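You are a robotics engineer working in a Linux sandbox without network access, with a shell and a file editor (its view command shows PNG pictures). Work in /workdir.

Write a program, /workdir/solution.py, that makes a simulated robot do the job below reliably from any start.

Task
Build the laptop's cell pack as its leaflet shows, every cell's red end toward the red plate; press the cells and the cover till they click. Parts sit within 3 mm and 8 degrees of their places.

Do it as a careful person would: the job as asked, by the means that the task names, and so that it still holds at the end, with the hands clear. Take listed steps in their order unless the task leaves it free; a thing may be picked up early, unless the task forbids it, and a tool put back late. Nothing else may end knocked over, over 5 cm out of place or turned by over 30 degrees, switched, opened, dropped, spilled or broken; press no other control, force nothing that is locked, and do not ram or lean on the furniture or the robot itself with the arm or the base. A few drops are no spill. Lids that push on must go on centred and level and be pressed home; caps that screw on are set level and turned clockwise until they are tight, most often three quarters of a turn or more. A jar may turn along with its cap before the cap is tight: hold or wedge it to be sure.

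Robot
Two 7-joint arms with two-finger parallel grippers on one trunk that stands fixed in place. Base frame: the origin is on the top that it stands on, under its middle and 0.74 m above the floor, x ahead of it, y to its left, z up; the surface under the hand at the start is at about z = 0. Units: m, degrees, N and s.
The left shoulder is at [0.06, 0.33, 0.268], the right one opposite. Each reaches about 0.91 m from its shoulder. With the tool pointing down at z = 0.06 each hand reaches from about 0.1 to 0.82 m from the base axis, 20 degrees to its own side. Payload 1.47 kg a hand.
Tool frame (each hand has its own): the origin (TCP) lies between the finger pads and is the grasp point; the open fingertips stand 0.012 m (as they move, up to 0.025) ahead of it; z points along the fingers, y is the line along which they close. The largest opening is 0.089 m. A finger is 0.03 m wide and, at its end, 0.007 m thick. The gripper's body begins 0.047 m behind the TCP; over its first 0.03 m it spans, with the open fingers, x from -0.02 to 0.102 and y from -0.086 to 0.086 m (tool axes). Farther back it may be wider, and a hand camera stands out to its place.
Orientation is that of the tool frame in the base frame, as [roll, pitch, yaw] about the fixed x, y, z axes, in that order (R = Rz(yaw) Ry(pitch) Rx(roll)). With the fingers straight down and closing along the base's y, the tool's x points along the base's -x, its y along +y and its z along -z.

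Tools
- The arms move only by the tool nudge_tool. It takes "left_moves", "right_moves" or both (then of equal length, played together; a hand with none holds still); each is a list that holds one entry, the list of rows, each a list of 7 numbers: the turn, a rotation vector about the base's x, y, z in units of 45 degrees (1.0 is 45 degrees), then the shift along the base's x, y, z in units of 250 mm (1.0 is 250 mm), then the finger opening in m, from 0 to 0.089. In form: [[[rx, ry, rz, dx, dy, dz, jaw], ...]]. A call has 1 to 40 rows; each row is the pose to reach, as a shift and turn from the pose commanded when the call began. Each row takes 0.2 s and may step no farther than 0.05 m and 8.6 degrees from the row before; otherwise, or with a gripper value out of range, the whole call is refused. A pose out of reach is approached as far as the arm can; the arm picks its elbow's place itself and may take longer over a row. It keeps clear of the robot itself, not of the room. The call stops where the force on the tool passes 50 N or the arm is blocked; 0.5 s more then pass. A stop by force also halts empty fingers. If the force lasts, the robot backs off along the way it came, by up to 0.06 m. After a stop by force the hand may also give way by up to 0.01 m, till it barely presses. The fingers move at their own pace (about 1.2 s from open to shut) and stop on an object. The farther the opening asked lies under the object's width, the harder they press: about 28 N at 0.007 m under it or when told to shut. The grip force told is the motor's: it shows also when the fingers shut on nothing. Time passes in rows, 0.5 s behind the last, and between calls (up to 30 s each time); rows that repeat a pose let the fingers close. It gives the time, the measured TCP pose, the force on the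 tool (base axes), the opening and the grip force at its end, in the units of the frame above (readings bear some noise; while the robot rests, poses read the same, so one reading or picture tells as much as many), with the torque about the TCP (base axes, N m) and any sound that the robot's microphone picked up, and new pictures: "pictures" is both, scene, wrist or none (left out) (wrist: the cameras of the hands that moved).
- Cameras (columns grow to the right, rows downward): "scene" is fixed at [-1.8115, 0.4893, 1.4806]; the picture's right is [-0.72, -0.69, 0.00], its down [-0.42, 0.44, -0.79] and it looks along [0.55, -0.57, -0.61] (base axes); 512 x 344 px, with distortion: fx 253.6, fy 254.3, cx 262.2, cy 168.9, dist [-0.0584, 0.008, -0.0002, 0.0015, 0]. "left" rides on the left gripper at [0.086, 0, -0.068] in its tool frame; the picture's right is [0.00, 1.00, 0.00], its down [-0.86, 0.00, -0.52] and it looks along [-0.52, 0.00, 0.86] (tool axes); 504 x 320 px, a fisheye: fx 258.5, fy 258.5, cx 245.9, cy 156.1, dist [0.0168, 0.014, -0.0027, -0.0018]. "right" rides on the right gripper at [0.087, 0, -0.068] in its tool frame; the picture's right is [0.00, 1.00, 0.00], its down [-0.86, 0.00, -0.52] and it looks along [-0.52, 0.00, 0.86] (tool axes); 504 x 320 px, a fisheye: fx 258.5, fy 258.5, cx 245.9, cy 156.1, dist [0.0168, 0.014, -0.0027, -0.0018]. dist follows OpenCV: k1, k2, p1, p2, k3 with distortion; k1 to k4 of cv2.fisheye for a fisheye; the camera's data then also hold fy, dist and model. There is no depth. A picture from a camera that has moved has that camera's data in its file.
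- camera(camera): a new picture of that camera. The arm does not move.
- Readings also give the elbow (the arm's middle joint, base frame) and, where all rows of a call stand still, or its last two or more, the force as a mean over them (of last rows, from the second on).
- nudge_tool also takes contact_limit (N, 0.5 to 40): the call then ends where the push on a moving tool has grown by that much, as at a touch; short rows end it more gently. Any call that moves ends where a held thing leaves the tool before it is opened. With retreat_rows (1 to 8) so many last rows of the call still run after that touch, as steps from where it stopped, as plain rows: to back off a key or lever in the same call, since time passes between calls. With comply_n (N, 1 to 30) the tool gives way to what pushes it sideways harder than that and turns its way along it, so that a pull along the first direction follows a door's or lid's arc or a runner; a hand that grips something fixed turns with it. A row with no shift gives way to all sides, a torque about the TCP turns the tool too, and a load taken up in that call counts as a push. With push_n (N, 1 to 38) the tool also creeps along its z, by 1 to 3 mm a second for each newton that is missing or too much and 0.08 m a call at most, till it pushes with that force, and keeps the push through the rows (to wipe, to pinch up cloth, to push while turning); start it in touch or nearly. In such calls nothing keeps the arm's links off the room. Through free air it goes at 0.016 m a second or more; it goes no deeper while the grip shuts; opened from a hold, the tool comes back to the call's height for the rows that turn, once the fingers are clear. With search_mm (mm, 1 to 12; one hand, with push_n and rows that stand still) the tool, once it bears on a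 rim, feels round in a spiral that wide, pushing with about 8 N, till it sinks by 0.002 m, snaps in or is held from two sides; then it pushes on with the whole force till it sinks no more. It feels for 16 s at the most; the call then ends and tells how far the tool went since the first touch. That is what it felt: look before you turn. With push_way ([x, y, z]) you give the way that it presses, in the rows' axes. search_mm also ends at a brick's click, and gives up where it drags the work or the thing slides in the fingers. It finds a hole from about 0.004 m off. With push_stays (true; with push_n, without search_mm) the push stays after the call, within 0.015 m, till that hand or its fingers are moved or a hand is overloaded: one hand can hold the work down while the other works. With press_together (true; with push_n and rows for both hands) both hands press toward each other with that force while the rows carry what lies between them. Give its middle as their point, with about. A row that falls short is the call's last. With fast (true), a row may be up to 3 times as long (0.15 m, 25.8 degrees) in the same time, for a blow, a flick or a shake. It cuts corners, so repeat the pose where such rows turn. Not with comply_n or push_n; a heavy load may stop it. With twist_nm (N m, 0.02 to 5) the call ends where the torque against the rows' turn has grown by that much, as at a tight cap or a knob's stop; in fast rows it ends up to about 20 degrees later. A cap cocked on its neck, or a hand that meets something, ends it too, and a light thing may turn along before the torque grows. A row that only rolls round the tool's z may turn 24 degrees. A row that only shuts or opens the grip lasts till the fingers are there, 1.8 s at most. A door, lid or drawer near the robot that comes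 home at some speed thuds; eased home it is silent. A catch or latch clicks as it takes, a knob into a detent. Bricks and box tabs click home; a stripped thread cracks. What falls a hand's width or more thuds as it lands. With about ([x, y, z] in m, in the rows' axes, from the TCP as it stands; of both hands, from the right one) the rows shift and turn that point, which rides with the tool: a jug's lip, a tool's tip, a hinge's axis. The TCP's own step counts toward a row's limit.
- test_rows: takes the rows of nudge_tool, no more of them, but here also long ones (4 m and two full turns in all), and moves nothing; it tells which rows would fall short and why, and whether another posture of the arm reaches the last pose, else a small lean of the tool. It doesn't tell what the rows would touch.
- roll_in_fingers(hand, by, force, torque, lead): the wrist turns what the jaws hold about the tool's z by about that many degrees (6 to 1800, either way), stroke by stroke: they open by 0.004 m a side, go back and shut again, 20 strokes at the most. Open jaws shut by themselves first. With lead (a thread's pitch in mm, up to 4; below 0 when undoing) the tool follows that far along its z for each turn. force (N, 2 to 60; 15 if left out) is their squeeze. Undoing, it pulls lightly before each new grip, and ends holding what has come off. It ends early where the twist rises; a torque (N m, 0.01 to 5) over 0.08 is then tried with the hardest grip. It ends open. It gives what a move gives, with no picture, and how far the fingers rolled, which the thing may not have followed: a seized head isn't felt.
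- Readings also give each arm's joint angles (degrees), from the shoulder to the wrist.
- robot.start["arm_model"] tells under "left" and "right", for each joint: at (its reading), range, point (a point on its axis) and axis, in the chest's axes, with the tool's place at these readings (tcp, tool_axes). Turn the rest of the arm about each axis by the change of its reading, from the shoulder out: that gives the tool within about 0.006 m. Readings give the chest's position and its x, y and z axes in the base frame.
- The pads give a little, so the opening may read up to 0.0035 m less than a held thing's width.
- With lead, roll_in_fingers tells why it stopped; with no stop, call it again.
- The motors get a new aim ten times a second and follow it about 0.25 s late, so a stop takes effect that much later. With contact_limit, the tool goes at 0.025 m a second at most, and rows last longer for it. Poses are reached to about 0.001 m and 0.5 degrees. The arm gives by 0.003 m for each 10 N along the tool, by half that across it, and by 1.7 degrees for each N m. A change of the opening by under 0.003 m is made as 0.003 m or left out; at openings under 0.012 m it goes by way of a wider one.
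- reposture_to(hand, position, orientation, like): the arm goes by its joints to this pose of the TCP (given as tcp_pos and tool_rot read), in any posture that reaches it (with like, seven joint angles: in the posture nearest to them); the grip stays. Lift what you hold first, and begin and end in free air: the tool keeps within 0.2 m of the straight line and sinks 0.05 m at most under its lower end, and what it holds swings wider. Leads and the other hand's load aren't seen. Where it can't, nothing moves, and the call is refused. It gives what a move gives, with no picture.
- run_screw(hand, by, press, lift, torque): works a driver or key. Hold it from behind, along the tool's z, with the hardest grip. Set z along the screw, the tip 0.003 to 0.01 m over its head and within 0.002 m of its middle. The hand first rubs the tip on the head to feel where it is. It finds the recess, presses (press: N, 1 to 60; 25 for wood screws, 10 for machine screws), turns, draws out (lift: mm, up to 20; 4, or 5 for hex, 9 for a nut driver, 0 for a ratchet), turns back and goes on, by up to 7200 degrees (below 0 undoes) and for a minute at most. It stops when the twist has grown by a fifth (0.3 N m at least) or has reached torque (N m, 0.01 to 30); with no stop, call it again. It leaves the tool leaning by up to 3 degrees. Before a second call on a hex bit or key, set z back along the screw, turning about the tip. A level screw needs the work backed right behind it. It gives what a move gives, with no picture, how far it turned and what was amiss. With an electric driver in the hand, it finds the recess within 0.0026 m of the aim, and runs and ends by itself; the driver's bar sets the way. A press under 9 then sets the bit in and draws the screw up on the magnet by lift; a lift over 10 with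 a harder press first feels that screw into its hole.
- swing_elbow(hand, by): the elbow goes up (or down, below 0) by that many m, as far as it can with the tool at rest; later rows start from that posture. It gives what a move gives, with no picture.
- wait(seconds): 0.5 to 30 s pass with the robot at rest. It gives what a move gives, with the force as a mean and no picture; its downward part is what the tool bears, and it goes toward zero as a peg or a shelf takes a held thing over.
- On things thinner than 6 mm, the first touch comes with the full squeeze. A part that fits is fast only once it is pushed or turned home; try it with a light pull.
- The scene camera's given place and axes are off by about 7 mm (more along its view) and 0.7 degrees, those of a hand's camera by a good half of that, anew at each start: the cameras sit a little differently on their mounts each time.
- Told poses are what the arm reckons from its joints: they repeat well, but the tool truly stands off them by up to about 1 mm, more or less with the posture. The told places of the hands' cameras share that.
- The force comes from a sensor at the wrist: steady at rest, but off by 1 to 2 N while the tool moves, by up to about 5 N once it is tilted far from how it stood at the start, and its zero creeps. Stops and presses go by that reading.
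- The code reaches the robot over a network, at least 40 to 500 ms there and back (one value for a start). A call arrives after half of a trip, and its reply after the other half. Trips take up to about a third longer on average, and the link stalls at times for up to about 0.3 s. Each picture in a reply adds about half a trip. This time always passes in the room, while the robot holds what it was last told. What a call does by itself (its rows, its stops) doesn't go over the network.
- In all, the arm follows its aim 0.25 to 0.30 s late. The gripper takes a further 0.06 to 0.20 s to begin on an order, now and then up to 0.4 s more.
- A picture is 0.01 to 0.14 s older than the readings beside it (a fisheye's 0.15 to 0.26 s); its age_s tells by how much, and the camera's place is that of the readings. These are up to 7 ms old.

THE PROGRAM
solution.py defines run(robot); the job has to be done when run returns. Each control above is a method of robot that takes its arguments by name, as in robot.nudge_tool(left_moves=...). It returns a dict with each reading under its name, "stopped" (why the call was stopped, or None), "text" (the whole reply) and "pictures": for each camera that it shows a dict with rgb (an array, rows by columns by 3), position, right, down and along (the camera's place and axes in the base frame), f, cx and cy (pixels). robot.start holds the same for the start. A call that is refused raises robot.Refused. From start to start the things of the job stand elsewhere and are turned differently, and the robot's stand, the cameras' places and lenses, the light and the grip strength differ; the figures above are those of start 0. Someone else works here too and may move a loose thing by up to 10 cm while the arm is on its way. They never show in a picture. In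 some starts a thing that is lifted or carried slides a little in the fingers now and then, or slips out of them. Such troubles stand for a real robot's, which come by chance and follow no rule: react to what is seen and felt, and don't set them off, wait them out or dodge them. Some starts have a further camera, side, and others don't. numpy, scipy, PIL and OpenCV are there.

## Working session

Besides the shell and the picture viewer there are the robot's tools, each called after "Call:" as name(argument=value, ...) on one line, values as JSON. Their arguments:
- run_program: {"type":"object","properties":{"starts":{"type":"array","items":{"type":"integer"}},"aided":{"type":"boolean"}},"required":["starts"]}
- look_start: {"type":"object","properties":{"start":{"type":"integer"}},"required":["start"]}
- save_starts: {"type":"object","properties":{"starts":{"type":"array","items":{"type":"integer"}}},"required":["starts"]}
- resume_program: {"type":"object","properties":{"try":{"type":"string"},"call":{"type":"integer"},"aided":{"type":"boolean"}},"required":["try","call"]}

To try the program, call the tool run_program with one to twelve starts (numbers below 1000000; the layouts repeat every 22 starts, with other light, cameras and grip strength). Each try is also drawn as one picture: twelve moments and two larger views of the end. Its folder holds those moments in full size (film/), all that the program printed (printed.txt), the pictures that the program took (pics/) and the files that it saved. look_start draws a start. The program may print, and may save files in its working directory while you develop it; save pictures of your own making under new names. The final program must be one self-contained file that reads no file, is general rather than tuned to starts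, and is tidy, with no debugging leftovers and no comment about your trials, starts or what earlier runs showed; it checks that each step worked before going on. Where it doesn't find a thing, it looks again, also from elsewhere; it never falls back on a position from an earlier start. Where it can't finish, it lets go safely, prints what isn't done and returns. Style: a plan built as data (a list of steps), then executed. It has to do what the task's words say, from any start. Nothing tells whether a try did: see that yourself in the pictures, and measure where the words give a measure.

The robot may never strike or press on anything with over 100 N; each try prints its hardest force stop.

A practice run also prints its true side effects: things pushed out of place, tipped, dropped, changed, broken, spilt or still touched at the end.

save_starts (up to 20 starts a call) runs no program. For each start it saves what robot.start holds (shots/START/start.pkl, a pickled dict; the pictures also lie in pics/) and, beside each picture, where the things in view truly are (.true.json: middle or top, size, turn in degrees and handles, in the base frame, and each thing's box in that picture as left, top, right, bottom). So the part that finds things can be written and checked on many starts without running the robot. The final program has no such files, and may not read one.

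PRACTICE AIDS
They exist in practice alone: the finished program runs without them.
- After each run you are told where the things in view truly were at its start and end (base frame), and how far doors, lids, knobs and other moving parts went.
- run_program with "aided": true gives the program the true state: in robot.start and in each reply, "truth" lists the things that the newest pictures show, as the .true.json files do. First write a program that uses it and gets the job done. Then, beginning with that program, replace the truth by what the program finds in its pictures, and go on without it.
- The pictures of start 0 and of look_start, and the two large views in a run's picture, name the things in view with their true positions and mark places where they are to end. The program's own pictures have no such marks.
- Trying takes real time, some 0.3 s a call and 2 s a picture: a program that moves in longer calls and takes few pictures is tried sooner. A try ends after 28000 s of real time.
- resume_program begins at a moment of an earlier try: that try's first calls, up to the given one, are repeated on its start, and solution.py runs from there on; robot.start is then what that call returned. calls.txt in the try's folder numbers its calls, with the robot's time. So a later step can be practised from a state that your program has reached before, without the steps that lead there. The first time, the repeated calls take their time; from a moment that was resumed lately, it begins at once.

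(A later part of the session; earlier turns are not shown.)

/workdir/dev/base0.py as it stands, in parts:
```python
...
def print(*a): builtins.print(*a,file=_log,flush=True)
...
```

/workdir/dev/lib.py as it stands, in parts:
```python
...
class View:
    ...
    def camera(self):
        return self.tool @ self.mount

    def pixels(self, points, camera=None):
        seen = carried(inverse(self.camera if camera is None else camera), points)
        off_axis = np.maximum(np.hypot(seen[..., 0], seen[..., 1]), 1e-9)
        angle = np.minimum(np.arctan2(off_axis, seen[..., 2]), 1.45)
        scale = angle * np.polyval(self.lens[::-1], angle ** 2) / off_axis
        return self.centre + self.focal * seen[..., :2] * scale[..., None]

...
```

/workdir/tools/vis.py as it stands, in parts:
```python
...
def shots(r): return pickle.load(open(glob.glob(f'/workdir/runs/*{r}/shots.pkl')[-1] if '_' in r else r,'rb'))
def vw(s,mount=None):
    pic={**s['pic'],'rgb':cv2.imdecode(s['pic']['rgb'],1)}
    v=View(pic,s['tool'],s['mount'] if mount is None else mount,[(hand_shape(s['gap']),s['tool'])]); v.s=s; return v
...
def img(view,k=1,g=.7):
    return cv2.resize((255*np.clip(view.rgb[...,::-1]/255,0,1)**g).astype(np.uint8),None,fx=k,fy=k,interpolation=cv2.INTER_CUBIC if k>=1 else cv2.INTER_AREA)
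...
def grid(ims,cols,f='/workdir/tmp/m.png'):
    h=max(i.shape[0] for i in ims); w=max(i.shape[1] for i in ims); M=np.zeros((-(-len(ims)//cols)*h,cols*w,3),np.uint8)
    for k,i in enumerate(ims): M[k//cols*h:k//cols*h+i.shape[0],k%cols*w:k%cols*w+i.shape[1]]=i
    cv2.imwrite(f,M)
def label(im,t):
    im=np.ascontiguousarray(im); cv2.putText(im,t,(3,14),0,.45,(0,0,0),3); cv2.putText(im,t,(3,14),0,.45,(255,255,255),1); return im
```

```bash
cd /workdir && cat src/d_vision.py src/e_shapes.py src/f_finding.py
```

```text
# ---------------------------------------------------------------- pictures

TABLE_COLOUR = np.array([48.0, 90.0, 90.0], np.float32)
CAMERA_MOUNT = pose(0.0865, 0, -0.0685, pitch=-31.13) @ pose(yaw=90)

# For each paint: the mixes of red, green and blue in which it stands out, and the least step that counts as an edge.
PAINTS = {'green': ([(0, 1, -1)], 10), 'red': ([(1, -1.2, 0)], 18), 'pink': ([(1, -1, 0)], 18),
          'white': ([(0.1, 0.5, 0.4)], 22), 'case': ([(0.75, -0.5, -0.5)], 7),
          'black': ([(-0.33, -0.33, -0.33), (1.5, -1, -1)], 14)}


def ramp(values, low, high):
    return np.clip((values - low) / (high - low), 0, 1)


def sample(image, pixels):
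    pixels = pixels.astype(np.float32)
    return cv2.remap(image, pixels[..., 0], pixels[..., 1], cv2.INTER_LINEAR, borderMode=cv2.BORDER_REPLICATE)


class View:
    """A picture of a hand's camera, its colours balanced by the table's."""

    def __init__(self, picture, tool, mount, covers=(), load=()):
        self.tool, self.mount = tool, mount
        self.covers, self.load = list(covers), list(load)
        self.focal = np.array([picture['f'], picture['fy']])
        self.centre = np.array([picture['cx'], picture['cy']])
        self.lens = np.r_[1.0, picture['dist']]
        rgb = picture['rgb'].astype(np.float32)
        red, green, blue = cv2.split(cv2.GaussianBlur(rgb, (0, 0), 1.5))
        table = (green > 1.3 * red) & (blue > 1.25 * red) & (blue > 0.8 * green) & (green > 25)
        self.rgb = rgb * (TABLE_COLOUR / np.median(rgb[table], 0) if table.sum() > 500 else 1.0)
        self.size = np.array(rgb.shape[1::-1])

    @property
    def camera(self):
        return self.tool @ self.mount

    def pixels(self, points, camera=None):
        seen = carried(inverse(self.camera if camera is None else camera), points)
        off_axis = np.maximum(np.hypot(seen[..., 0], seen[..., 1]), 1e-9)
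        angle = np.minimum(np.arctan2(off_axis, seen[..., 2]), 1.45)
        scale = angle * np.polyval(self.lens[::-1], angle ** 2) / off_axis
        return self.centre + self.focal * seen[..., :2] * scale[..., None]

    def shows(self, points, border=6):
        """Which points lie in the picture with nothing of the robot in front of them."""
        pixels = self.pixels(points)
        shown = ((pixels > border) & (pixels < self.size - border)).all(-1)
        shown &= np.linalg.norm(pixels - self.centre, axis=-1) < 0.55 * self.size[0]
        for shape, place in self.covers + self.load:
            shown[shown] = ~shape.hides(place, self.camera[:3, 3], points[shown])
        return shown

    def share(self, colour, points):
        """How much of a colour the picture has at these points; not a number where too few are seen."""
        shown = self.shows(points)
        if shown.mean() < 0.4:
            return np.nan
        return sample(self.classes[colour], self.pixels(points[shown])[None]).mean()

    def lightness(self, points):
        return sample(self.rgb, self.pixels(points)[None])[..., 1:].mean()

    @cached_property
    def classes(self):
        """How much each pixel looks like each of the job's colours, from 0 to 1."""
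        red, green, blue = cv2.split(np.log(cv2.GaussianBlur(self.rgb, (0, 0), 0.7) + 3))
        warm, cold, light = red - green, blue - green, green - np.log(TABLE_COLOUR[1])
        grey = ramp(abs(warm), 0.32, 0.18) * ramp(abs(cold + 0.04), 0.3, 0.2)
        return {'table': ramp(warm, -0.25, -0.42) * ramp(cold, -0.28, -0.16),
                'green': ramp(warm, -0.15, -0.4) * ramp(cold, -0.16, -0.3),
                'red': ramp(warm - cold, 0.35, 0.6) * ramp(warm, 0.15, 0.4),
                'pink': ramp(warm, 0.15, 0.28) * ramp(warm - cold, 0.6, 0.45) * ramp(cold, -0.08, 0.0),
                'white': grey * ramp(light, 0.15, 0.45),
                'dark': ramp(warm, -0.42, -0.25) * ramp(light, 0.0, -0.35),
                'black': ramp(warm, -0.45, -0.28) * ramp(warm, 0.3, 0.15) * ramp(light, 0.15, -0.1),
                'pale': ramp(warm, -0.4, -0.25) * ramp(warm, 0.25, 0.12) * ramp(light, -0.15, 0.2)}


# ---------------------------------------------------------------- shapes, and fitting them to pictures

class Solid:
    """A convex body. With a paint, its outline is looked for; without one, it only hides what lies behind it."""

    def __init__(self, corners, paint=None, spacing=2.5 * MM):
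        hull = ConvexHull(corners)
        self.corners, self.paint, self.spacing, self.faces = corners, paint, spacing, hull.equations
        self.planes = np.unique(hull.equations.round(9), axis=0)
        points, directions, faces = [], [], []
        for face, k in product(range(len(hull.simplices)) if paint else (), range(3)):
            other = hull.neighbors[face, k]
            if face < other and not np.allclose(self.faces[face], self.faces[other], atol=1e-7):
                start, end = corners[np.delete(hull.simplices[face], k)]
                length = np.linalg.norm(end - start)
                count = int(np.ceil(length / spacing)) if length > 0.3 * MM else 0
                for share in (np.arange(count) + 0.5) / max(count, 1):
                    points.append(start + share * (end - start))
                    directions.append((end - start) / length)
                    faces.append((face, other))
        self.points, self.directions, self.sides = np.array(points), np.array(directions), np.array(faces)

    def outline(self, eye):
        """Points on the outline as seen from the eye, the outline's direction there and the way out of it."""
        facing = (self.faces[:, :3] @ eye + self.faces[:, 3] > 0)[self.sides]
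        on = facing[:, 0] != facing[:, 1]
        outward = unit(np.cross(self.directions[on], self.points[on] - eye))
        outward *= np.sign(((self.points[on] - self.corners.mean(0)) * outward).sum(1, keepdims=True))
        return self.points[on], self.directions[on], outward

    def gaps(self, points):
        return (points @ self.planes[:, :3].T + self.planes[:, 3]).max(-1)

    def moved(self, place):
        return Solid(carried(place, self.corners), self.paint, self.spacing)

    def hides(self, eye, points, grown=0.0):
        at_eye = self.planes[:, :3] @ eye + self.planes[:, 3] - grown
        at_points = points @ self.planes[:, :3].T + self.planes[:, 3] - grown
        with np.errstate(divide='ignore', invalid='ignore'):
            crossing = at_eye / (at_eye - at_points)
        enters = np.where((at_eye > 0) & (at_points <= 0), crossing, 0.0).max(-1)
        leaves = np.where((at_eye <= 0) & (at_points > 0), crossing, 1.0).min(-1)
        return (enters < leaves) & ~((at_eye > 0) & (at_points > 0)).any(-1)


class Shape:
    """Solids that move as one. The shell's case is open at the top, and does not hide what lies in it."""

    def __init__(self, *solids, margin=1.2 * MM):
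        self.solids, self.margin = solids, margin

    def hides(self, place, eye, points):
        eye, points = carried(inverse(place), eye), carried(inverse(place), points)
        return np.any([solid.hides(eye, points, self.margin) for solid in self.solids], 0)

    def outline(self, eye):
        found = []
        for solid in (solid for solid in self.solids if solid.paint):
            points, directions, outward = solid.outline(eye)
            toward, beside = unit(eye - points), points + 0.6 * MM * outward
            clear = np.ones(len(points), bool)
            for other in self.solids:
                if other is not solid and (other.paint != 'case' or solid.paint == 'case'):
                    clear &= ~other.hides(eye, points + 0.3 * MM * toward, -0.05 * MM)
                    if other.paint is None:
                        clear &= ~other.hides(eye, beside + 0.3 * MM * toward, 0.1 * MM)
                    elif other.paint == solid.paint:
                        clear &= ~other.hides(eye, 2 * beside - eye, 0.1 * MM)
            found.append((points[clear], directions[clear], outward[clear], np.full(clear.sum(), solid.paint)))
        return [np.concatenate(column) for column in zip(*found)]


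@dataclass
class Edges:
    """Outline points of a shape, and the edges that a picture has across them."""
    view: View
    points: np.ndarray
    normals: np.ndarray
    found: np.ndarray
    clear: np.ndarray

    def misses(self, place, camera=None):
        return ((self.view.pixels(carried(place, self.points), camera) - self.found) * self.normals).sum(1)


def find_edges(view, shape, place, reach, covers=()):
    """Looks for edges of the right paint within so many pixels of the shape's outline."""
    eye = view.camera[:3, 3]
    points, directions, outward, paints = shape.outline(carried(inverse(place), eye))
    shown = view.shows(carried(place, points))
    for cover, cover_place in covers:
        shown &= ~cover.hides(cover_place, eye, carried(place, points))
    points, directions, outward, paints = points[shown], directions[shown], outward[shown], paints[shown]
    pixels = view.pixels(carried(place, points))
    if not len(points):
        return Edges(view, points, pixels, pixels, shown[shown])
    along = unit(view.pixels(carried(place, points + MM * directions)) - pixels)
    normals = along[:, ::-1] * [1, -1]
    normals *= np.sign(((view.pixels(carried(place, points + MM * outward)) - pixels) * normals).sum(1))[:, None]
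    offsets = np.arange(-reach - 1.5, reach + 1.6, 0.5)
    across = pixels[:, None] + offsets[:, None] * normals[:, None]
    steps = np.zeros((len(points), len(offsets) - 4))
    for paint in set(paints):
        mine, (mixes, least) = paints == paint, PAINTS[paint]
        colours = sum(sample(view.rgb, across[mine] + k * along[mine, None]) for k in (-1.2, 0, 1.2)) / 3
        profile = colours @ np.transpose(mixes)
        steps[mine] = (profile[:, :-4] + profile[:, 1:-3] - profile[:, 3:-1] - profile[:, 4:]).max(-1) / least
    offsets = offsets[2:-2]
    peaks = (steps[:, 1:-1] >= steps[:, :-2]) & (steps[:, 1:-1] > steps[:, 2:])
    best = (peaks * np.maximum(steps[:, 1:-1], 0) / (1 + (offsets[1:-1] / reach) ** 2)).argmax(1) + 1
    rows = np.arange(len(points))
    before, peak, after = (steps[rows, best + k] for k in (-1, 0, 1))
    offset = offsets[best] + 0.25 * np.clip((after - before) / np.maximum(2 * peak - before - after, 1e-6), -1, 1)
    return Edges(view, points, normals, pixels + offset[:, None] * normals, peaks[rows, best - 1] & (peak > 1))


def solve(misses, start, slack, scale):
    """Robust least squares. The unknowns are expected within their slack of zero; scale is an ordinary miss."""
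    values, free = np.array(start, float), np.flatnonzero(slack)
    firmness = 1 / np.asarray(slack, float)[free] ** 2
    missed = misses(values)
    slopes = np.stack([(misses(values + 0.01 * np.eye(len(values))[k]) - missed) / 0.01 for k in free], 1)
    step = np.zeros(len(free))
    for _ in range(6):
        weights = 1 / (1 + ((missed + slopes @ step) / scale) ** 2) ** 2 / max(1.0, scale) ** 2
        normal = slopes.T @ (slopes * weights[:, None]) + np.diag(firmness)
        step = -np.linalg.solve(normal, slopes.T @ (weights * missed) + firmness * values[free])
    values[free] += step
    return values


@dataclass
class Fit:
    place: np.ndarray
    match: float


def fit(views, shape, guess, slack, reaches=(8, 4, 2, 2), covers=()):
    """Moves a shape from the guess till its outline lies on the pictures' edges. The slack is in mm and degrees."""
    values, slack = np.zeros(7), np.r_[slack, 0.3]
    for reach in reaches:
        edges = [find_edges(view, shape, guess @ small_move(values[:6]), reach, covers) for view in views]

        def misses(trial):
            place = guess @ small_move(trial[:6])
            return np.concatenate([each.misses(place)[each.clear] for each in edges]) + trial[6]

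        values = solve(misses, values, slack, 0.5 * reach)
    count = sum(len(each.points) for each in edges)
    return Fit(guess @ small_move(values[:6]), (abs(misses(values)) < 1.0).sum() / max(count, 25))


def adjust_mount(views, shape, places, anchor):
    """The camera's true mount, from pictures of one thing whose place in each is known roughly; and the worst match."""
    mount, values = views[0].mount, np.zeros(13)
    slack = [4, 4, 4, 0.8, 0.8, 0.8, 20, 20, 0, 0, 0, 10, 0.3]
    for scale in (8, 2, 1, 1, 1):
        edges = [find_edges(view, shape, place, 2) for view, place in zip(views, places)]

        def misses(trial):
            moved, place = mount @ small_move(trial[:6]), anchor @ small_move(trial[6:12])
            return [each.misses(place, each.view.tool @ moved)[each.clear] + trial[12] for each in edges]

        values = solve(lambda trial: np.concatenate(misses(trial)), values, slack, scale)
        if scale == 1:
            to_seen = mount @ inverse(mount @ small_move(values[:6]))
            places = [view.tool @ to_seen @ inverse(view.tool) @ anchor @ small_move(values[6:12]) for view in views]
    matches = [(abs(missed) < 1).sum() / max(len(each.points), 25) for missed, each in zip(misses(values), edges)]
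    return mount @ small_move(values[:6]), anchor @ small_move(values[6:12]), min(matches)


def disc(x, radius):
    """A ring of corners about the x axis; in mm."""
    angles = np.arange(24) * np.pi / 12
    return np.stack([np.full(24, x), radius * np.cos(angles), radius * np.sin(angles)], 1) * MM


def slab(half_length, half_width, zs, corner):
    """The corners of a flat box with cut-off upright edges; in mm."""
    return np.vstack([box((-half_length, half_length), (corner - half_width, half_width - corner), zs),
                      box((corner - half_length, half_length - corner), (-half_width, half_width), zs)])


def hand_shape(gap):
    """What the fingers and the gripper's body hide, in the tool's frame."""
    tip, half = fingertip(gap) / MM, gap / MM / 2
    solids = [Solid(box((-36, 36), (-50, 50), (-60, -49)))]
    for way in (1, -1):
        solids += [Solid(box((-15, 15), (way * half, way * (half + 7)), (tip - 14, tip))),
                   Solid(box((-15, 15), (way * half, way * (half + 12)), (tip - 45, tip - 13))),
                   Solid(np.vstack([box((-15, 15), (way * (half + 1), way * (half + 15)), (tip - 46, tip - 38)),
                                    box((-15, 15), (way * (half + 1), way * (half + 48)), (tip - 76, tip - 68))]))]
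    return Shape(*solids)


# ---------------------------------------------------------------- the things on the table

@dataclass(eq=False)
class Kind:
    """A kind of thing, its length along x. The pattern lists (colour, is it there, xs, ys) as seen from above at
    the level; size and pattern are in mm. A fit that matches as well as trusted is not questioned. A thing that
    has fallen over counts as a kind of its own, whose proper kind is the upright one."""
    name: str
    size: tuple
    shape: Shape
    height: float = 0.0
    pattern: tuple = ()
    level: float = 0.0
    yaws: range = range(0)
    trusted: float = 0.62
    proper: 'Kind' = None

    @property
    def paint(self):
        return self.shape.solids[0].paint

    @cached_property
    def blocks(self):
        """The lower and the upper corners of boxes that cover it."""
        corners = [solid.corners for solid in self.shape.solids if solid.paint != 'case']
        return np.array([each.min(0) for each in corners]), np.array([each.max(0) for each in corners])

    @cached_property
    def hull(self):
        return Solid(np.vstack([solid.corners for solid in self.shape.solids]))

    def balls(self, place):
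        radius = np.hypot(*sorted(self.size)[:2]) / 2 * MM if self is not COVER else 0.016
        reach = np.maximum(np.array(self.size[:2]) / 2 * MM - 0.7 * radius, 0)
        spots = [np.linspace(-each, each, 1 + int(np.ceil(each / radius))) for each in reach]
        return tuple((*middle, radius) for middle in carried(place, np.array(list(product(*spots, [0.0])))))


@dataclass(eq=False)
class Part:
    """A thing on the table, or in a rack or the shell: its pose is then kept in that base's frame."""
    kind: Kind
    local: np.ndarray
    base: 'Part' = None
    failures: list = field(default_factory=list)

    @property
    def place(self):
        return self.base.place @ self.local if self.base else self.local

    @place.setter
    def place(self, place):
        self.local = inverse(self.base.place) @ place if self.base else place

    def gaps(self, points):
        return self.kind.hull.gaps(carried(inverse(self.place), points))


def rim(colour, length, width, beyond):
    """Pattern rows that ask for another colour beyond each side of a rectangle."""
    along, across = np.linspace(-0.4, 0.4, 4) * length, (-width / 4, width / 4)
    return tuple(row for way in (1, -1) for row in ((colour, False, along, (way * (width / 2 + beyond),)),
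                                                    (colour, False, (way * (length / 2 + beyond),), across)))


def shell_solids():
    solids = [Solid(slab(108.3, 28.95, (0, 4.7), 1), 'case', 4 * MM),
              Solid(box((-106.7, 106.7), (-26.8, 26.8), (4.6, 11.5)), 'case', 4 * MM)]
    solids += [Solid(box((-101.5, 101.5), (y - 1.2, y + 1.2), (2, 11))) for y in (20.2, -2, -24.2)]
    solids += [Solid(box((-106, 106), (y - 0.6, y + 0.6), (2, 11.4))) for y in (-26, 26)]
    solids += [Solid(box((x - 0.7, x + 0.7), (-26.7, 26.7), (2, 11.4))) for x in (-106, 106)]
    return solids


def mark_solids():
    """The red squares with a white plus on the shell's floor."""
    solids = []
    for x, y in product((-51, 18, 87), (-11.9, 10.3)):
        middle = np.array([x, y, 2.2]) * MM
        solids += [Solid(middle + box((-5.4, 5.4), (-5.7, 5.7), (-0.03, -0.02)), 'red'),
                   Solid(middle + box((-4, 4), (-0.96, 0.96), (-0.01, 0)), 'white', 1.5 * MM),
                   Solid(middle + box((-0.96, 0.96), (-4, 4), (-0.01, 0)), 'white', 1.5 * MM)]
    return solids


SHELL = Kind('shell', (218, 58, 12), Shape(*shell_solids()), level=8, yaws=range(0, 180, 4),
             pattern=(('dark', True, range(-100, 101, 25), (-24, 24)), ('table', False, (-102, 102), (-20, 0, 20)),
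                      ('white', False, (-48, -16, 0, 16, 48), (-13, 13)), *rim('dark', 218, 58, 9)))
COVER = Kind('cover', (218, 58, 20), Shape(Solid(box((-109, 109), (-29, 29), (-10, 9.9))),
                                           Solid(box((-52.6, 52.6), (-19.2, 19.2), (10, 10.05)), 'white', 1.5 * MM)),
             10 * MM, level=18, yaws=range(0, 180, 4), trusted=0.9,
             pattern=(('dark', True, (-100, -80, -62), (-22, 0, 22)), ('dark', True, (62, 80, 100), (-22, 0, 22)),
                      ('white', True, (-48, -25, 0, 25, 48), (-14, 14)), *rim('white', 218, 58, 8)))
CELL = Kind('cell', (65, 18.4, 18.4),
            Shape(Solid(np.vstack([disc(-32.5, 8.8), disc(-32.1, 9.2), disc(21.9, 9.2)]), 'green'),
                  Solid(np.vstack([disc(21.9, 9.2), disc(32.1, 9.2), disc(32.5, 8.8)]), 'red')),
            9.2 * MM, level=10, yaws=range(0, 360, 10), trusted=0.8,
            pattern=(('green', True, (-26, -16, -6), (-4, 4)), ('green', True, (4, 14), (-4, 4)),
                     ('red', True, (27,), (-3, 3)), ('green', False, (-20, 0, 15), (-16, 16)),
                     ('green', False, (-44, 30), (0,)), ('white', False, (-20, 0, 20), (-16, 16))))
PLATES = {paint: Kind(f'{paint} plate', (47, 2.8, 17.6),
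                      Shape(Solid(box((-23.45, 23.45), (-1.35, 1.35), (-8.8, 8.8)), paint, 1.5 * MM)), 8.8 * MM)
          for paint in ('red', 'black', 'white')}
BOARD = Kind('guard board', (96, 2, 18), Shape(Solid(box((-48, 48), (-0.9, 0.9), (-9, 9)), 'green', 2 * MM)), 9 * MM)
THIN = (*PLATES.values(), BOARD)
LYING = {kind: replace(kind, size=(kind.size[0], kind.size[2], kind.size[1]), height=kind.size[1] * MM / 2, proper=kind,
                       shape=Shape(kind.shape.solids[0].moved(inverse(ON_SIDE)))) for kind in THIN}
INVERTED_BOARD = replace(BOARD, proper=BOARD)
SLOTS = (-60, -20, 20, 60)
PLATE_RACK = Kind('plate rack', (150, 60, 4),
                  Shape(Solid(slab(75, 30, (0, 4), 3.5), 'pink', 4 * MM),
                        *(Solid(box((x - 4, x + 4), (-14, 14), (4, 11))) for x in SLOTS)),
                  level=4, yaws=range(0, 180, 5),
                  pattern=(('pink', True, (-70, -40, 0, 40, 70), (-25, 25)), ('table', False, (-70, 0, 70), (-25, 25)),
                           *rim('pink', 150, 60, 6)))
BOARD_RACK = Kind('board rack', (120, 44, 4),
                  Shape(Solid(slab(60, 22.2, (0, 4), 3.5), 'pink', 4 * MM),
                        *(Solid(box((x - 7, x + 7), (-4, 4), (4, 11))) for x in (-34, 34))),
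                  level=4, yaws=range(0, 180, 5),
                  pattern=(('pink', True, (-55, -28, 0, 28, 55), (-17, 17)), ('table', False, (-55, 0, 55), (-17, 17)),
                           *rim('pink', 120, 44, 6)))
CELL_REST = Kind('cell rest', (140, 80, 4),
                 Shape(Solid(slab(70, 40, (0, 4), 3.5), 'pink', 4 * MM),
                       *(Solid(box((x - 10, x + 10), (-22, 22), (4, 7))) for x in (-50, 0, 50))),
                 level=4, yaws=range(0, 180, 5),
                 pattern=(('pink', True, (-65, -25, 25, 65), (-35, 35)), ('table', False, (-65, 0, 65), (-35, 35)),
                          *rim('pink', 140, 80, 6)))
STAND = Kind('stand', (420, 193, 265),
             Shape(Solid(np.vstack([box((-212, 212), (0, 195), (-50, 0)), box((-212, 212), (135, 140), (265,))]))),
             yaws=range(-130, -49, 2),
             pattern=(('white', True, range(-200, 201, 40), (8,)), ('table', True, range(-200, 201, 40), (-6,)),
                      ('table', True, (-225, 225), (0,)), ('white', True, (-198, 198), (10,))))


# ---------------------------------------------------------------- finding things

PITCH = 3 * MM
TABLE_GRID = lattice(np.arange(-0.06, 0.9, PITCH), np.arange(-0.9, 1.1, PITCH))


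def overhead(views, level, steepest=1.3):
    """A grid of points at a level above the table, and maps of the colours seen there (a half where unseen)."""
    eyes = np.array([view.camera[:3, 3] for view in views])
    low, high = (eyes[:, :2] - steepest * eyes[:, 2:]).min(0), (eyes[:, :2] + steepest * eyes[:, 2:]).max(0)
    rows, columns = (slice(*np.searchsorted(line, [low[k], high[k]]))
                     for k, line in enumerate((TABLE_GRID[:, 0, 0], TABLE_GRID[0, :, 1])))
    points = TABLE_GRID[rows, columns] + [0, 0, level]
    total, maps = np.full(points.shape[:2], 1e-6, np.float32), {}
    for view, eye in zip(views, eyes):
        slant = np.linalg.norm(points[..., :2] - eye[:2], axis=-1) / eye[2]
        weight = np.float32((slant < steepest) * view.shows(points, 2) / (1 + slant ** 2) ** 3)
        pixels = view.pixels(points)
        total += weight
        for colour, image in view.classes.items():
            maps[colour] = maps.get(colour, 0.5e-6) + weight * sample(image, pixels)
    return points, {colour: cv2.GaussianBlur(each / total, (0, 0), 0.7) for colour, each in maps.items()}, total > 1e-5


def spot(views, kind, least=0.3, steepest=1.3):
    """The places where the colours match a kind's pattern, with their scores; the best first."""
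    points, maps, seen = overhead(views, kind.level * MM, steepest)
    pad = int(max(kind.size) * MM / 2 / PITCH) + 10
    maps = {colour: cv2.copyMakeBorder(each, *[pad] * 4, cv2.BORDER_CONSTANT, value=0.5) for colour, each in maps.items()}
    best, yaws = np.zeros(seen.shape, np.float32), np.zeros(seen.shape)
    for yaw in kind.yaws:
        score = np.ones_like(best)
        for colour, wanted, xs, ys in kind.pattern:
            shifts = np.rint(carried(pose(yaw=yaw), box(xs, ys, [0]))[:, :2] / PITCH).astype(int) + pad
            share = sum(maps[colour][i:i + seen.shape[0], j:j + seen.shape[1]] for i, j in shifts) / len(shifts)
            score *= share if wanted else 1 - 0.8 * share
        yaws[score > best] = yaw
        best = np.maximum(best, score)
    best *= seen
    found = []
    while best.max(initial=0) > least and len(found) < 12:
        peak = np.unravel_index(best.argmax(), best.shape)
        place = pose(*points[peak][:2], kind.height, yaws[peak])
        found.append((float(best[peak]), place))
        best[(abs(carried(inverse(place), points)[..., :2]) < np.array(kind.size[:2]) * MM * [0.6, 0.8]).all(-1)] = 0
    return found



def colour_gains(view, kind, grid):
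    """What it counts if a thin part covers these points of the table: for it where they have its colour, else against
    it, and next to nothing where they are hidden or lie in a patch too wide for it."""
    seen = view.shows(grid)
    gains = sample(view.classes['pale' if kind.paint == 'white' else kind.paint], view.pixels(grid)) - 0.3
    wide = cv2.morphologyEx(np.uint8(seen & (gains > 0)), cv2.MORPH_OPEN, np.ones((20, 20), np.uint8))
    gains[~seen | (cv2.dilate(wide, np.ones((5, 5), np.uint8)) > 0)] = -0.03
    gains[[0, -1]] = gains[:, [0, -1]] = -0.03
    return cv2.GaussianBlur(np.float32(gains), (0, 0), 0.6)


def strewn(views, kind, middle, reach, ground, random):
    """Poses near a point in which a thin part, standing or not, covers much of its colour in all pictures, with
    their scores; the best first. The ground tells how high it may lie at any points."""
    pitch, size = 1.5 * MM, np.array(kind.size) * MM
    grid = lattice(*(np.arange(each - reach - 0.05, each + reach + 0.05, pitch) for each in middle[:2]))
    eyes, gains = [view.camera[:3, 3] for view in views], [colour_gains(view, kind, grid) for view in views]
    seeds = np.vstack([grid[gain > 0.2] + (eye - grid[gain > 0.2]) * 9 * MM / eye[2] for eye, gain in zip(eyes, gains)])
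    seeds = seeds[(abs(seeds - middle)[:, :2] < reach).all(1)]
    if not len(seeds):
        return []
    along = np.linspace(-0.45, 0.45, 9) * kind.size[0]
    border = np.vstack([box(along, [0], (-7, 7)), box(along[[0, -1]], [0], (-2.5, 2.5))])

    def posed(states):
        places = np.tile(np.eye(4), (len(states), 1, 1))
        places[:, :3, :3] = turn_z(states[:, 3]) @ turn_y(states[:, 4]) @ turn_x(states[:, 5])
        places[:, :2, 3] = states[:, :2]
        places[:, 2, 3] = abs(places[:, 2, :3]) @ size / 2 + np.clip(states[:, 2], 0, ground(places[:, :3, 3]))
        return places

    def scores(states):
        places, total = posed(states), 0
        axes, middles = places[:, :3, :3], places[:, :3, 3]
        points = middles[:, None] + border @ axes.transpose(0, 2, 1)
        for eye, gain in zip(eyes, gains):
            behind = eye + (points - eye) * eye[2] / (eye[2] - points[..., 2:])
            area = abs(np.einsum('ni,nij->nj', unit(eye - middles), axes)) @ (size[1] / size)
            total += np.sqrt(area) * sample(gain, (behind - grid[0, 0])[..., 1::-1] / pitch).mean(1)
        return total / len(views)

    states = random.uniform([-0.005, -0.005, -0.01, -1.6, -0.1, -1.6], [0.005, 0.005, 0.022, 1.6, 0.1, 1.6], (20000, 6))
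    states[:, :2] += random.choice(seeds[:, :2], len(states))
    states = states[np.argsort(-scores(states))]
    groups = np.c_[states[:, :2] // 0.02, abs(states[:, 5]) > 0.8]
    states = states[np.sort(np.unique(groups, axis=0, return_index=True)[1])[:24]]
    for scale in np.geomspace(1, 0.15, 10):
        steps = random.normal(0, scale, (len(states), 150, 6)) * [0.004, 0.004, 0.004, 0.12, 0.08, 0.3]
        trials = states[:, None] + steps * (random.random(steps.shape) < 0.6) * (np.arange(150) > 0)[:, None]
        states = trials[np.arange(len(states)), scores(trials.reshape(-1, 6)).reshape(-1, 150).argmax(1)]
    return sorted(zip(scores(states), posed(states)), key=lambda each: -each[0])
```

```bash
cd /workdir && cat dev/hook.py dev/exp12.py dev/main.py tools/build.sh tools/vis.py tools/t2.py tools/rep.sh tools/lg.sh tools/ed.py
```

```text
# ================================================================ development hook
import pickle, time, traceback, builtins
np.set_printoptions(precision=2, suppress=True, linewidth=200)
_log = open('log.txt', 'w'); SHOTS = []; TAG = ['']; T0 = time.process_time(); TRUTH = {}
def note(*a): builtins.print(*a, file=_log, flush=True)
def ps(m): return '(%.1f %.1f %.1f|%.1f)' % (*m[:3, 3] * 1e3, heading(m))
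def things(r):
    t = r.get('truth')
    return (t['things'] if isinstance(t, dict) else t) or []
class Spy:
    def __init__(s, robot): s.r = robot; s.start = robot.start; s.Refused = robot.Refused; s.n = 0; s.last = robot.start
    def __getattr__(s, name):
        def call(**k):
            s.n += 1
            try: r = getattr(s.r, name)(**k)
            except s.Refused as e:
                note(f'#{s.n} {name} REFUSED', e, np.round(k['like']) if 'like' in k else ''); raise
            if name == 'test_rows':
                note(f'#{s.n} test', r['text'][:300]); return r
            s.last = r
            h = k.get('hand') or ('left' if 'left_moves' in k else 'right')
            x = ''
            if name == 'reposture_to': x = 'J%s off %.0f' % (np.round(r[h + '_joint angles']).astype(int), abs(np.array(k['like']) - r[h + '_joint angles']).max())
            elif name == 'nudge_tool':
                w = np.array(k[h + '_moves'][0]); x = 'd%s r%.1f n%d%s%s' % (w[-1, 3:6] * 250, np.linalg.norm(w[-1, :3]) * 45, len(w), ' lim%g' % k['contact_limit'] if 'contact_limit' in k else '', ' PIC%d' % len(SHOTS) if 'pictures' in k else '')
            note(f"  #{s.n} t{r['time_s']:.0f} {name[:3]} {h[0]} {x} -> {np.array(r[h + '_tcp_pos']) * 1e3} g{r[h + '_finger_gap'] * 1e3:.1f} F{np.array(r[h + '_force'])}", r.get('heard') or '', 'STOP ' + r['stopped'][:150] if r['stopped'] else '')
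            if r['stopped'] and 'as much as was asked' not in r['stopped']: note('!! STOP', s.n, r['stopped'][:200])
            return r
        return call
_view = Arm.view
def view_(self, picture):
    v = _view(self, picture); v.n = len(SHOTS); v.truth = things(self.body.reply)
    SHOTS.append(dict(pic={**picture, 'rgb': cv2.imencode('.png', picture['rgb'])[1]}, tool=self.tool, mount=self.mount.copy(), gap=self.gap, hand=self.side, tag=TAG[0], truth=v.truth,
                      held=self.held and self.held.kind.name, hold=self.hold, call=self.body.robot.n, joints=[a.joints for a in self.body.arms]))
    return v
Arm.view = view_
def guarded(main):
    def run(robot):
        try: main(Spy(robot))
        except Exception:
            note(traceback.format_exc()); print('CRASH', traceback.format_exc()[-600:])
        finally:
            note('cpu %.0f' % (time.process_time() - T0)); pickle.dump(SHOTS, open('shots.pkl', 'wb'))
    return run
NAMES = {'cell rest': 'cell rest', 'shell': 'shell', 'cover': 'cover', 'cell': 'lithium', 'plate rack': 'plate rack', 'board rack': 'board rack', 'guard board': 'guard', 'red plate': 'red con', 'black plate': 'black con', 'white plate': 'white con'}
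def versus(kind, place, view):
    ts = [t for t in getattr(view, 'truth', []) if NAMES.get(kind.name, '?') in t['name'] and 'centre' in t]
    if not ts: return ''
    t = min(ts, key=lambda t: np.linalg.norm(place[:3, 3] - t['centre']))
    d = place[:3, :3].T @ (place[:3, 3] - t['centre']) * 1e3
    a = (heading(place) - t['yaw'] - (90 if 'plate' in kind.name and 'rack' not in kind.name else 0) + 180) % 360 - 180
    return 'ERR[%.1f %.1f %.1f|%.1f] tilt%s' % (*d[:2], 0 if kind.paint == 'pink' or kind is SHELL else d[2], a, t['tilt'])
def spy(cls, name, after=None, before=None):
    f = getattr(cls, name)
    def g(self, *a, **k):
        if before: before(self, *a, **k)
        try: r = f(self, *a, **k)
        except Trouble as e:
            if not hasattr(e, 'seen'): note('!! TROUBLE in', name, ':', e); e.seen = 1
            raise
        if after: after(r, self, *a, **k)
        return r
    setattr(cls, name, g)
LAST = []
_fit = fit
def fit(views, shape, guess, slack, reaches=(8, 4, 2, 2), covers=()):
    r = _fit(views, shape, guess, slack, reaches, covers); LAST.append(r); return r
def fits():
    s = ' '.join('%.2f' % r.match for r in LAST[-6:]); LAST.clear(); return s
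def tag(t): TAG[0] = t
spy(Bench, 'track', lambda r, s, p, v, *a: note('   track', p.kind.name, r, ps(p.place), 'p%.1f' % -np.degrees(p.place[2, 0]), versus(p.kind, p.place, v[-1]), fits()))
spy(Bench, 'register', lambda r, s, k, v: note('   register', k.name, [ps(p.place) for p in s.every(k)], fits() and ''))
spy(Bench, 'calibrate_on', lambda r, s, a, p: note('   calibrated', a.side, p.kind.name, r, (inverse(CAMERA_MOUNT) @ a.mount)[:3, 3] * 1e3, np.degrees(difference(CAMERA_MOUNT, a.mount)[1]), ps(p.place), fits()), lambda s, a, p: tag('cal'))
spy(Room, 'find_stands', lambda r, s, v: note('   room', s.walls, [ps(p) for p in s.stands]))
spy(Job, 'advance', None, lambda s, st: (note('== STEP', st.name, 'cpu %.0f' % (time.process_time() - T0)), tag(st.name)))
spy(Job, 'take', None, lambda s, g, v, *l: note(' take', g.part.kind.name, ps(g.part.place), v.arm.side, 'grasp', ps(g.tool), 'lean %.0f %.0f' % tuple(np.degrees(g.tool[2, :2])), 'open %.0f' % (g.opening * 1e3), 'cost %.1f %.1f' % (g.cost, v.cost), ['%.1f' % x.cost for x in l]))
def rel(a, b): d = inverse(a) @ b; return '[%.1f %.1f %.1f|p%.1f y%.1f]' % (*d[:3, 3] * 1e3, -np.degrees(d[2, 0]), heading(d))
OLD = [0]
spy(Job, 'measure_hold', lambda r, s, a, v: note('   hold', a.held.kind.name, 'CHANGED' * (not np.allclose(OLD[0], a.tool @ a.hold)), rel(OLD[0], a.tool @ a.hold), fits()), lambda s, a, v: OLD.__setitem__(0, a.tool @ a.hold))
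LASTV = lambda: type('V', (), dict(truth=SHOTS[-1]['truth']))
spy(Job, 'line_up', lambda r, s, a, *_: note('   book', a.held.kind.name, versus(a.held.kind, a.tool @ a.hold, LASTV())))
spy(Job, 'reach_over', lambda r, s, *a: note('   over', r[0].side, ps(r[1]), 'lean %.0f' % np.degrees(np.arccos(min(1, -r[1][2, 2])))))
spy(Arm, 'wiggle', lambda r, s: note('   wiggled', ps(s.tool)))
for n in ('insert', 'draw_out', 'press_home', 'lay_down', 'withdraw'): spy(Job, n, None, lambda s, *a, n=n: note(' ' + n))
for n in ('find_plates', 'find_board'): spy(Bench, n, lambda r, s, rack: note('   racked', [(p.kind.name, ps(p.local)) for p in s.parts if p.base is rack]))
for n in ('recover', 'search'): spy(Bench, n, None, lambda s, *a, n=n: note(' ' + n))
for n in ('travel', 'park', 'move', 'feel'): spy(Arm, n)
spy(Job, 'fetch', lambda r, s, st: s.body.leeway and note('!! leeway', s.body.leeway))
spy(Bench, 'roomy_place', lambda r, s: note('   roomy', ps(s.shell.place), ps(r)))
def near_truth(kind, place):
    ts = [t for s in SHOTS[-3:] for t in s['truth'] if NAMES.get(kind.name, '?') in t['name'] and 'centre' in t]
    if not ts: return ''
    t = min(ts, key=lambda t: np.linalg.norm(place[:3, 3] - t['centre']))
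    return 'ERR%s tilt%s' % ((place[:3, 3] - t['centre']) * 1e3, t['tilt'])
def tl(p): return 't%.0f' % tilt(p)
spy(Bench, 'stray_fits', lambda r, s, k, v, m, reach: note('   strays', [x.n for x in v], ' | '.join('%.2f m%.2f %s %s' % (a, f.match, ps(f.place), tl(f.place)) for a, f in r[:1] + [e for e in r if distance(e[1].place, r[0][1].place) > .02][:2]), fits() and ''))
def aspect(k): return 'lying' if k in LYING.values() else 'inverted' if k.proper else 'standing'
spy(Bench, 'stray_part', lambda r, s, k, v, p: note('!! stray', k.name, aspect(r.kind), ps(r.place), tl(r.place), 'raw z%.1f' % (p[2, 3] * 1e3), near_truth(k, r.place)))
for n in ('upend', 'shove'): spy(Job, n, None, lambda s, *a, n=n: note(' ' + n))
_sf = Bench.stray_fits
def sf(self, kind, views, middle, reach):
    SHOTS[-1].setdefault('stray', []).append(dict(kind=kind.name, views=[v.n for v in views], middle=middle, reach=reach, stands=self.body.room.stands, parts=[(p.kind.name, p.place) for p in self.parts if not p.kind.proper]))
    return _sf(self, kind, views, middle, reach)
Bench.stray_fits = sf

# drops each thin part once on purpose
_insert = Job.insert; DROPPED = set(); RNG = [None]
def insert(self, arm, put, seating):
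    if TAG[0] in DROPPED or arm.held.kind not in THIN: return _insert(self, arm, put, seating)
    DROPPED.add(TAG[0]); rng = RNG[0]; mode = rng.integers(4)
    if mode in (1, 3):
        arm.other.park(put.balls())
        f = rng.uniform(.1, .7) if mode == 1 else rng.uniform(.7, .95)
        arm.travel(arm.joints + f * (put.way[-1] - arm.joints))
    elif mode == 2: arm.go_above(put)
    arm.move(raised(arm.aim, -rng.uniform(0, .035) * (mode in (0, 2))) @ pose(*rng.uniform(-.004, .004, 2), 0, 0, *rng.uniform(-9, 9, 2)))
    note('!! DROP', TAG[0], mode, ps(arm.tool)); arm.grip(.013); arm.grip(0.0); self.check_grip(arm)
Job.insert = insert
_run = run
def main(robot):
    RNG[0] = np.random.default_rng(SEED + int(abs(robot.start['left_tcp_pos'][0]) * 1e5)); del PLAN[5:]
    _run(robot)
SEED = 1
run = guarded(main)
run = guarded(run)
#!/bin/bash
# build.sh [dev]: joins src/*.py into lib.py (for tools) and solution.py
cd /workdir
cat src/*.py > dev/lib.py
if [ "$1" = dev ]; then cat dev/lib.py dev/hook.py $2 > solution.py; elif [ "$1" = final ]; then cp dev/lib.py solution.py; fi
import sys; sys.path.insert(0,'/workdir/dev')
from lib import *
import pickle,glob,time
np.set_printoptions(precision=2,suppress=True,linewidth=170)
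def tool_of(p,r):
    m=np.eye(4); m[:3,:3]=Rotation.from_euler('xyz',r,degrees=True).as_matrix(); m[:3,3]=p; return m
def he_mount(x):
    m=CAMERA_MOUNT@small_move([0,0,0,*x[3:6]]); m[:3,3]+=np.array(x[:3])*MM; return m
def ps(m): return '(%.1f %.1f %.1f|%.1f)' % (*m[:3, 3] * 1e3, heading(m))
def shots(r): return pickle.load(open(glob.glob(f'/workdir/runs/*{r}/shots.pkl')[-1] if '_' in r else r,'rb'))
def vw(s,mount=None):
    pic={**s['pic'],'rgb':cv2.imdecode(s['pic']['rgb'],1)}
    v=View(pic,s['tool'],s['mount'] if mount is None else mount,[(hand_shape(s['gap']),s['tool'])]); v.s=s; return v
def tpose(t): return pose(*t['centre'],yaw=t['yaw'])
def img(view,k=1,g=.7):
    return cv2.resize((255*np.clip(view.rgb[...,::-1]/255,0,1)**g).astype(np.uint8),None,fx=k,fy=k,interpolation=cv2.INTER_CUBIC if k>=1 else cv2.INTER_AREA)
def draw(view,items,k=2,crop=None,g=.7,rot=True):
    im=img(view,k,g); allp=[]
    for shape,place,covers in items:
        e=find_edges(view,shape,place,2,covers); px=view.pixels(carried(place,e.points)); m=e.misses(place); allp.append(px)
        for p,c,d in zip(px,e.clear,m):
            cv2.circle(im,tuple(int(round(v*16)) for v in (p+.5)*k-.5),14,(0,255,255) if c and abs(d)<1 else (255,0,255),-1,cv2.LINE_AA,4)
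    if crop:
        p=np.vstack(allp); c=(p.min(0)+p.max(0))/2*k if len(p) else np.zeros(2)
        im=cv2.getRectSubPix(im,crop,(float(round(c[0])),float(round(c[1]))))
    return im[::-1,::-1].copy() if rot else im
def grid(ims,cols,f='/workdir/tmp/m.png'):
    h=max(i.shape[0] for i in ims); w=max(i.shape[1] for i in ims); M=np.zeros((-(-len(ims)//cols)*h,cols*w,3),np.uint8)
    for k,i in enumerate(ims): M[k//cols*h:k//cols*h+i.shape[0],k%cols*w:k%cols*w+i.shape[1]]=i
    cv2.imwrite(f,M)
def label(im,t):
    im=np.ascontiguousarray(im); cv2.putText(im,t,(3,14),0,.45,(0,0,0),3); cv2.putText(im,t,(3,14),0,.45,(255,255,255),1); return im
from vis import *
NAMES = {'guard board': 'guard', 'red plate': 'red con', 'black plate': 'black con', 'white plate': 'white con'}
def cases(batch='033'):
    out=[]
    for d in sorted(glob.glob(f'/workdir/runs/{batch}_*')):
        S=shots(d.split('/')[-1])
        for i,s in enumerate(S):
            if s['tag'].startswith('far') and i+3<len(S) and S[i+3]['tag'].startswith('near') and S[i+1]['tag'].startswith('near'):
                k=s['tag'][4:]
                ts=[t for x in S[i:i+4] for t in x['truth'] if NAMES[k] in t['name'] and 'centre' in t]
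                t=min(ts,key=lambda t:np.linalg.norm(np.array(t['centre'])[:2]-S[i+1]['tool'][:2,3]))
                out.append((d.split('_')[-1],k,t,S[i:i+4],S))
    return out
if __name__=='__main__':
    ims=[]
    for n,(r,k,t,ss,_) in enumerate(cases()):
        v=vw(ss[1]); c=v.pixels(np.array([t['centre']]))[0]
        im=cv2.getRectSubPix(img(v,1.5),(250,220),tuple(float(x) for x in c*1.5))[::-1,::-1]
        ims.append(label(im,f"{n} {r[5:]} {k[:5]} z{t['centre'][2]*1e3:.0f} t{t['tilt']}"))
    grid(ims,7)
#!/bin/bash
# rep.sh batch: troubles and doubtful checks of each run
for d in $(ls -d /workdir/runs/${1}_*); do
  echo "$(basename $d): $(tail -1 $d/printed.txt | cut -c1-80) | $(grep -o '#[0-9]* t[0-9]*' $d/log.txt | tail -1) $(tail -1 $d/log.txt | cut -c1-40) refused $(grep -c REFUSED $d/log.txt) offers $(grep -c '   book' $d/log.txt)"
  awk '/== STEP/{s=$3" "$4} /!! |CHANGED|wiggled| lay_down| shove| upend/{print "    " NR, s, substr($0,2,130)} /   book.*ERR/{ t=$0; sub(/.*ERR\[/,"",t); split(t,e,/[ |]/); if (e[1]^2>6.25 || e[3]^2>9) print "    " NR, s, substr($0,3,100)} /calibrated.*False/{print "    " NR, substr($0,3,50)}' $d/log.txt | sed 's/TROUBLE in //' | head -${2:-12}
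done
#!/bin/bash
# lg.sh run 'step regex' [n] [all]: the log from the first such step on
f=$(ls -d /workdir/runs/*$1 | tail -1)/log.txt
if [ -n "$4" ]; then awk "/== STEP $2/{p=1} p" $f; else awk "/== STEP $2/{p=1} p" $f | grep -v '^  #'; fi | cut -c1-190 | head -${3:-40}
def sub(p,*pairs):
    s=open(p).read()
    for a,b in zip(pairs[::2],pairs[1::2]):
        assert s.count(a)==1,(p,a,s.count(a)); s=s.replace(a,b)
    open(p,'w').write(s)
def between(p,a,b,new):
    s=open(p).read(); i=s.index(a); j=s.index(b,i) if b else len(s); open(p,'w').write(s[:i]+new+s[j:])
```

```bash
cd /workdir && tools/build.sh && cat > tools/t5.py <<'E'
from vis import *
S=shots('037_start19')
ims=[]
for i,s in enumerate(S):
    if 'black' not in s['tag']: continue
    ts=[t for t in s['truth'] if 'black con' in t['name'] and 'centre' in t]
    if not ts: continue
    t=ts[0]; v=vw(s); d=np.linalg.norm(v.camera[:3,3]-t['centre'])
    if d>0.24 or s['held']: continue
    c=v.pixels(np.array([t['centre']]))[0]
    im=cv2.getRectSubPix(img(v,2),(260,220),tuple(float(x) for x in c*2))[::-1,::-1]
    ims.append(label(im,f"{i} d{d*1e3:.0f} z{t['centre'][2]*1e3:.0f} t{t['tilt']}"))
print(len(ims)); grid(ims[:30],6)
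E
cd tools && python3 t5.py
```

```text
28
```

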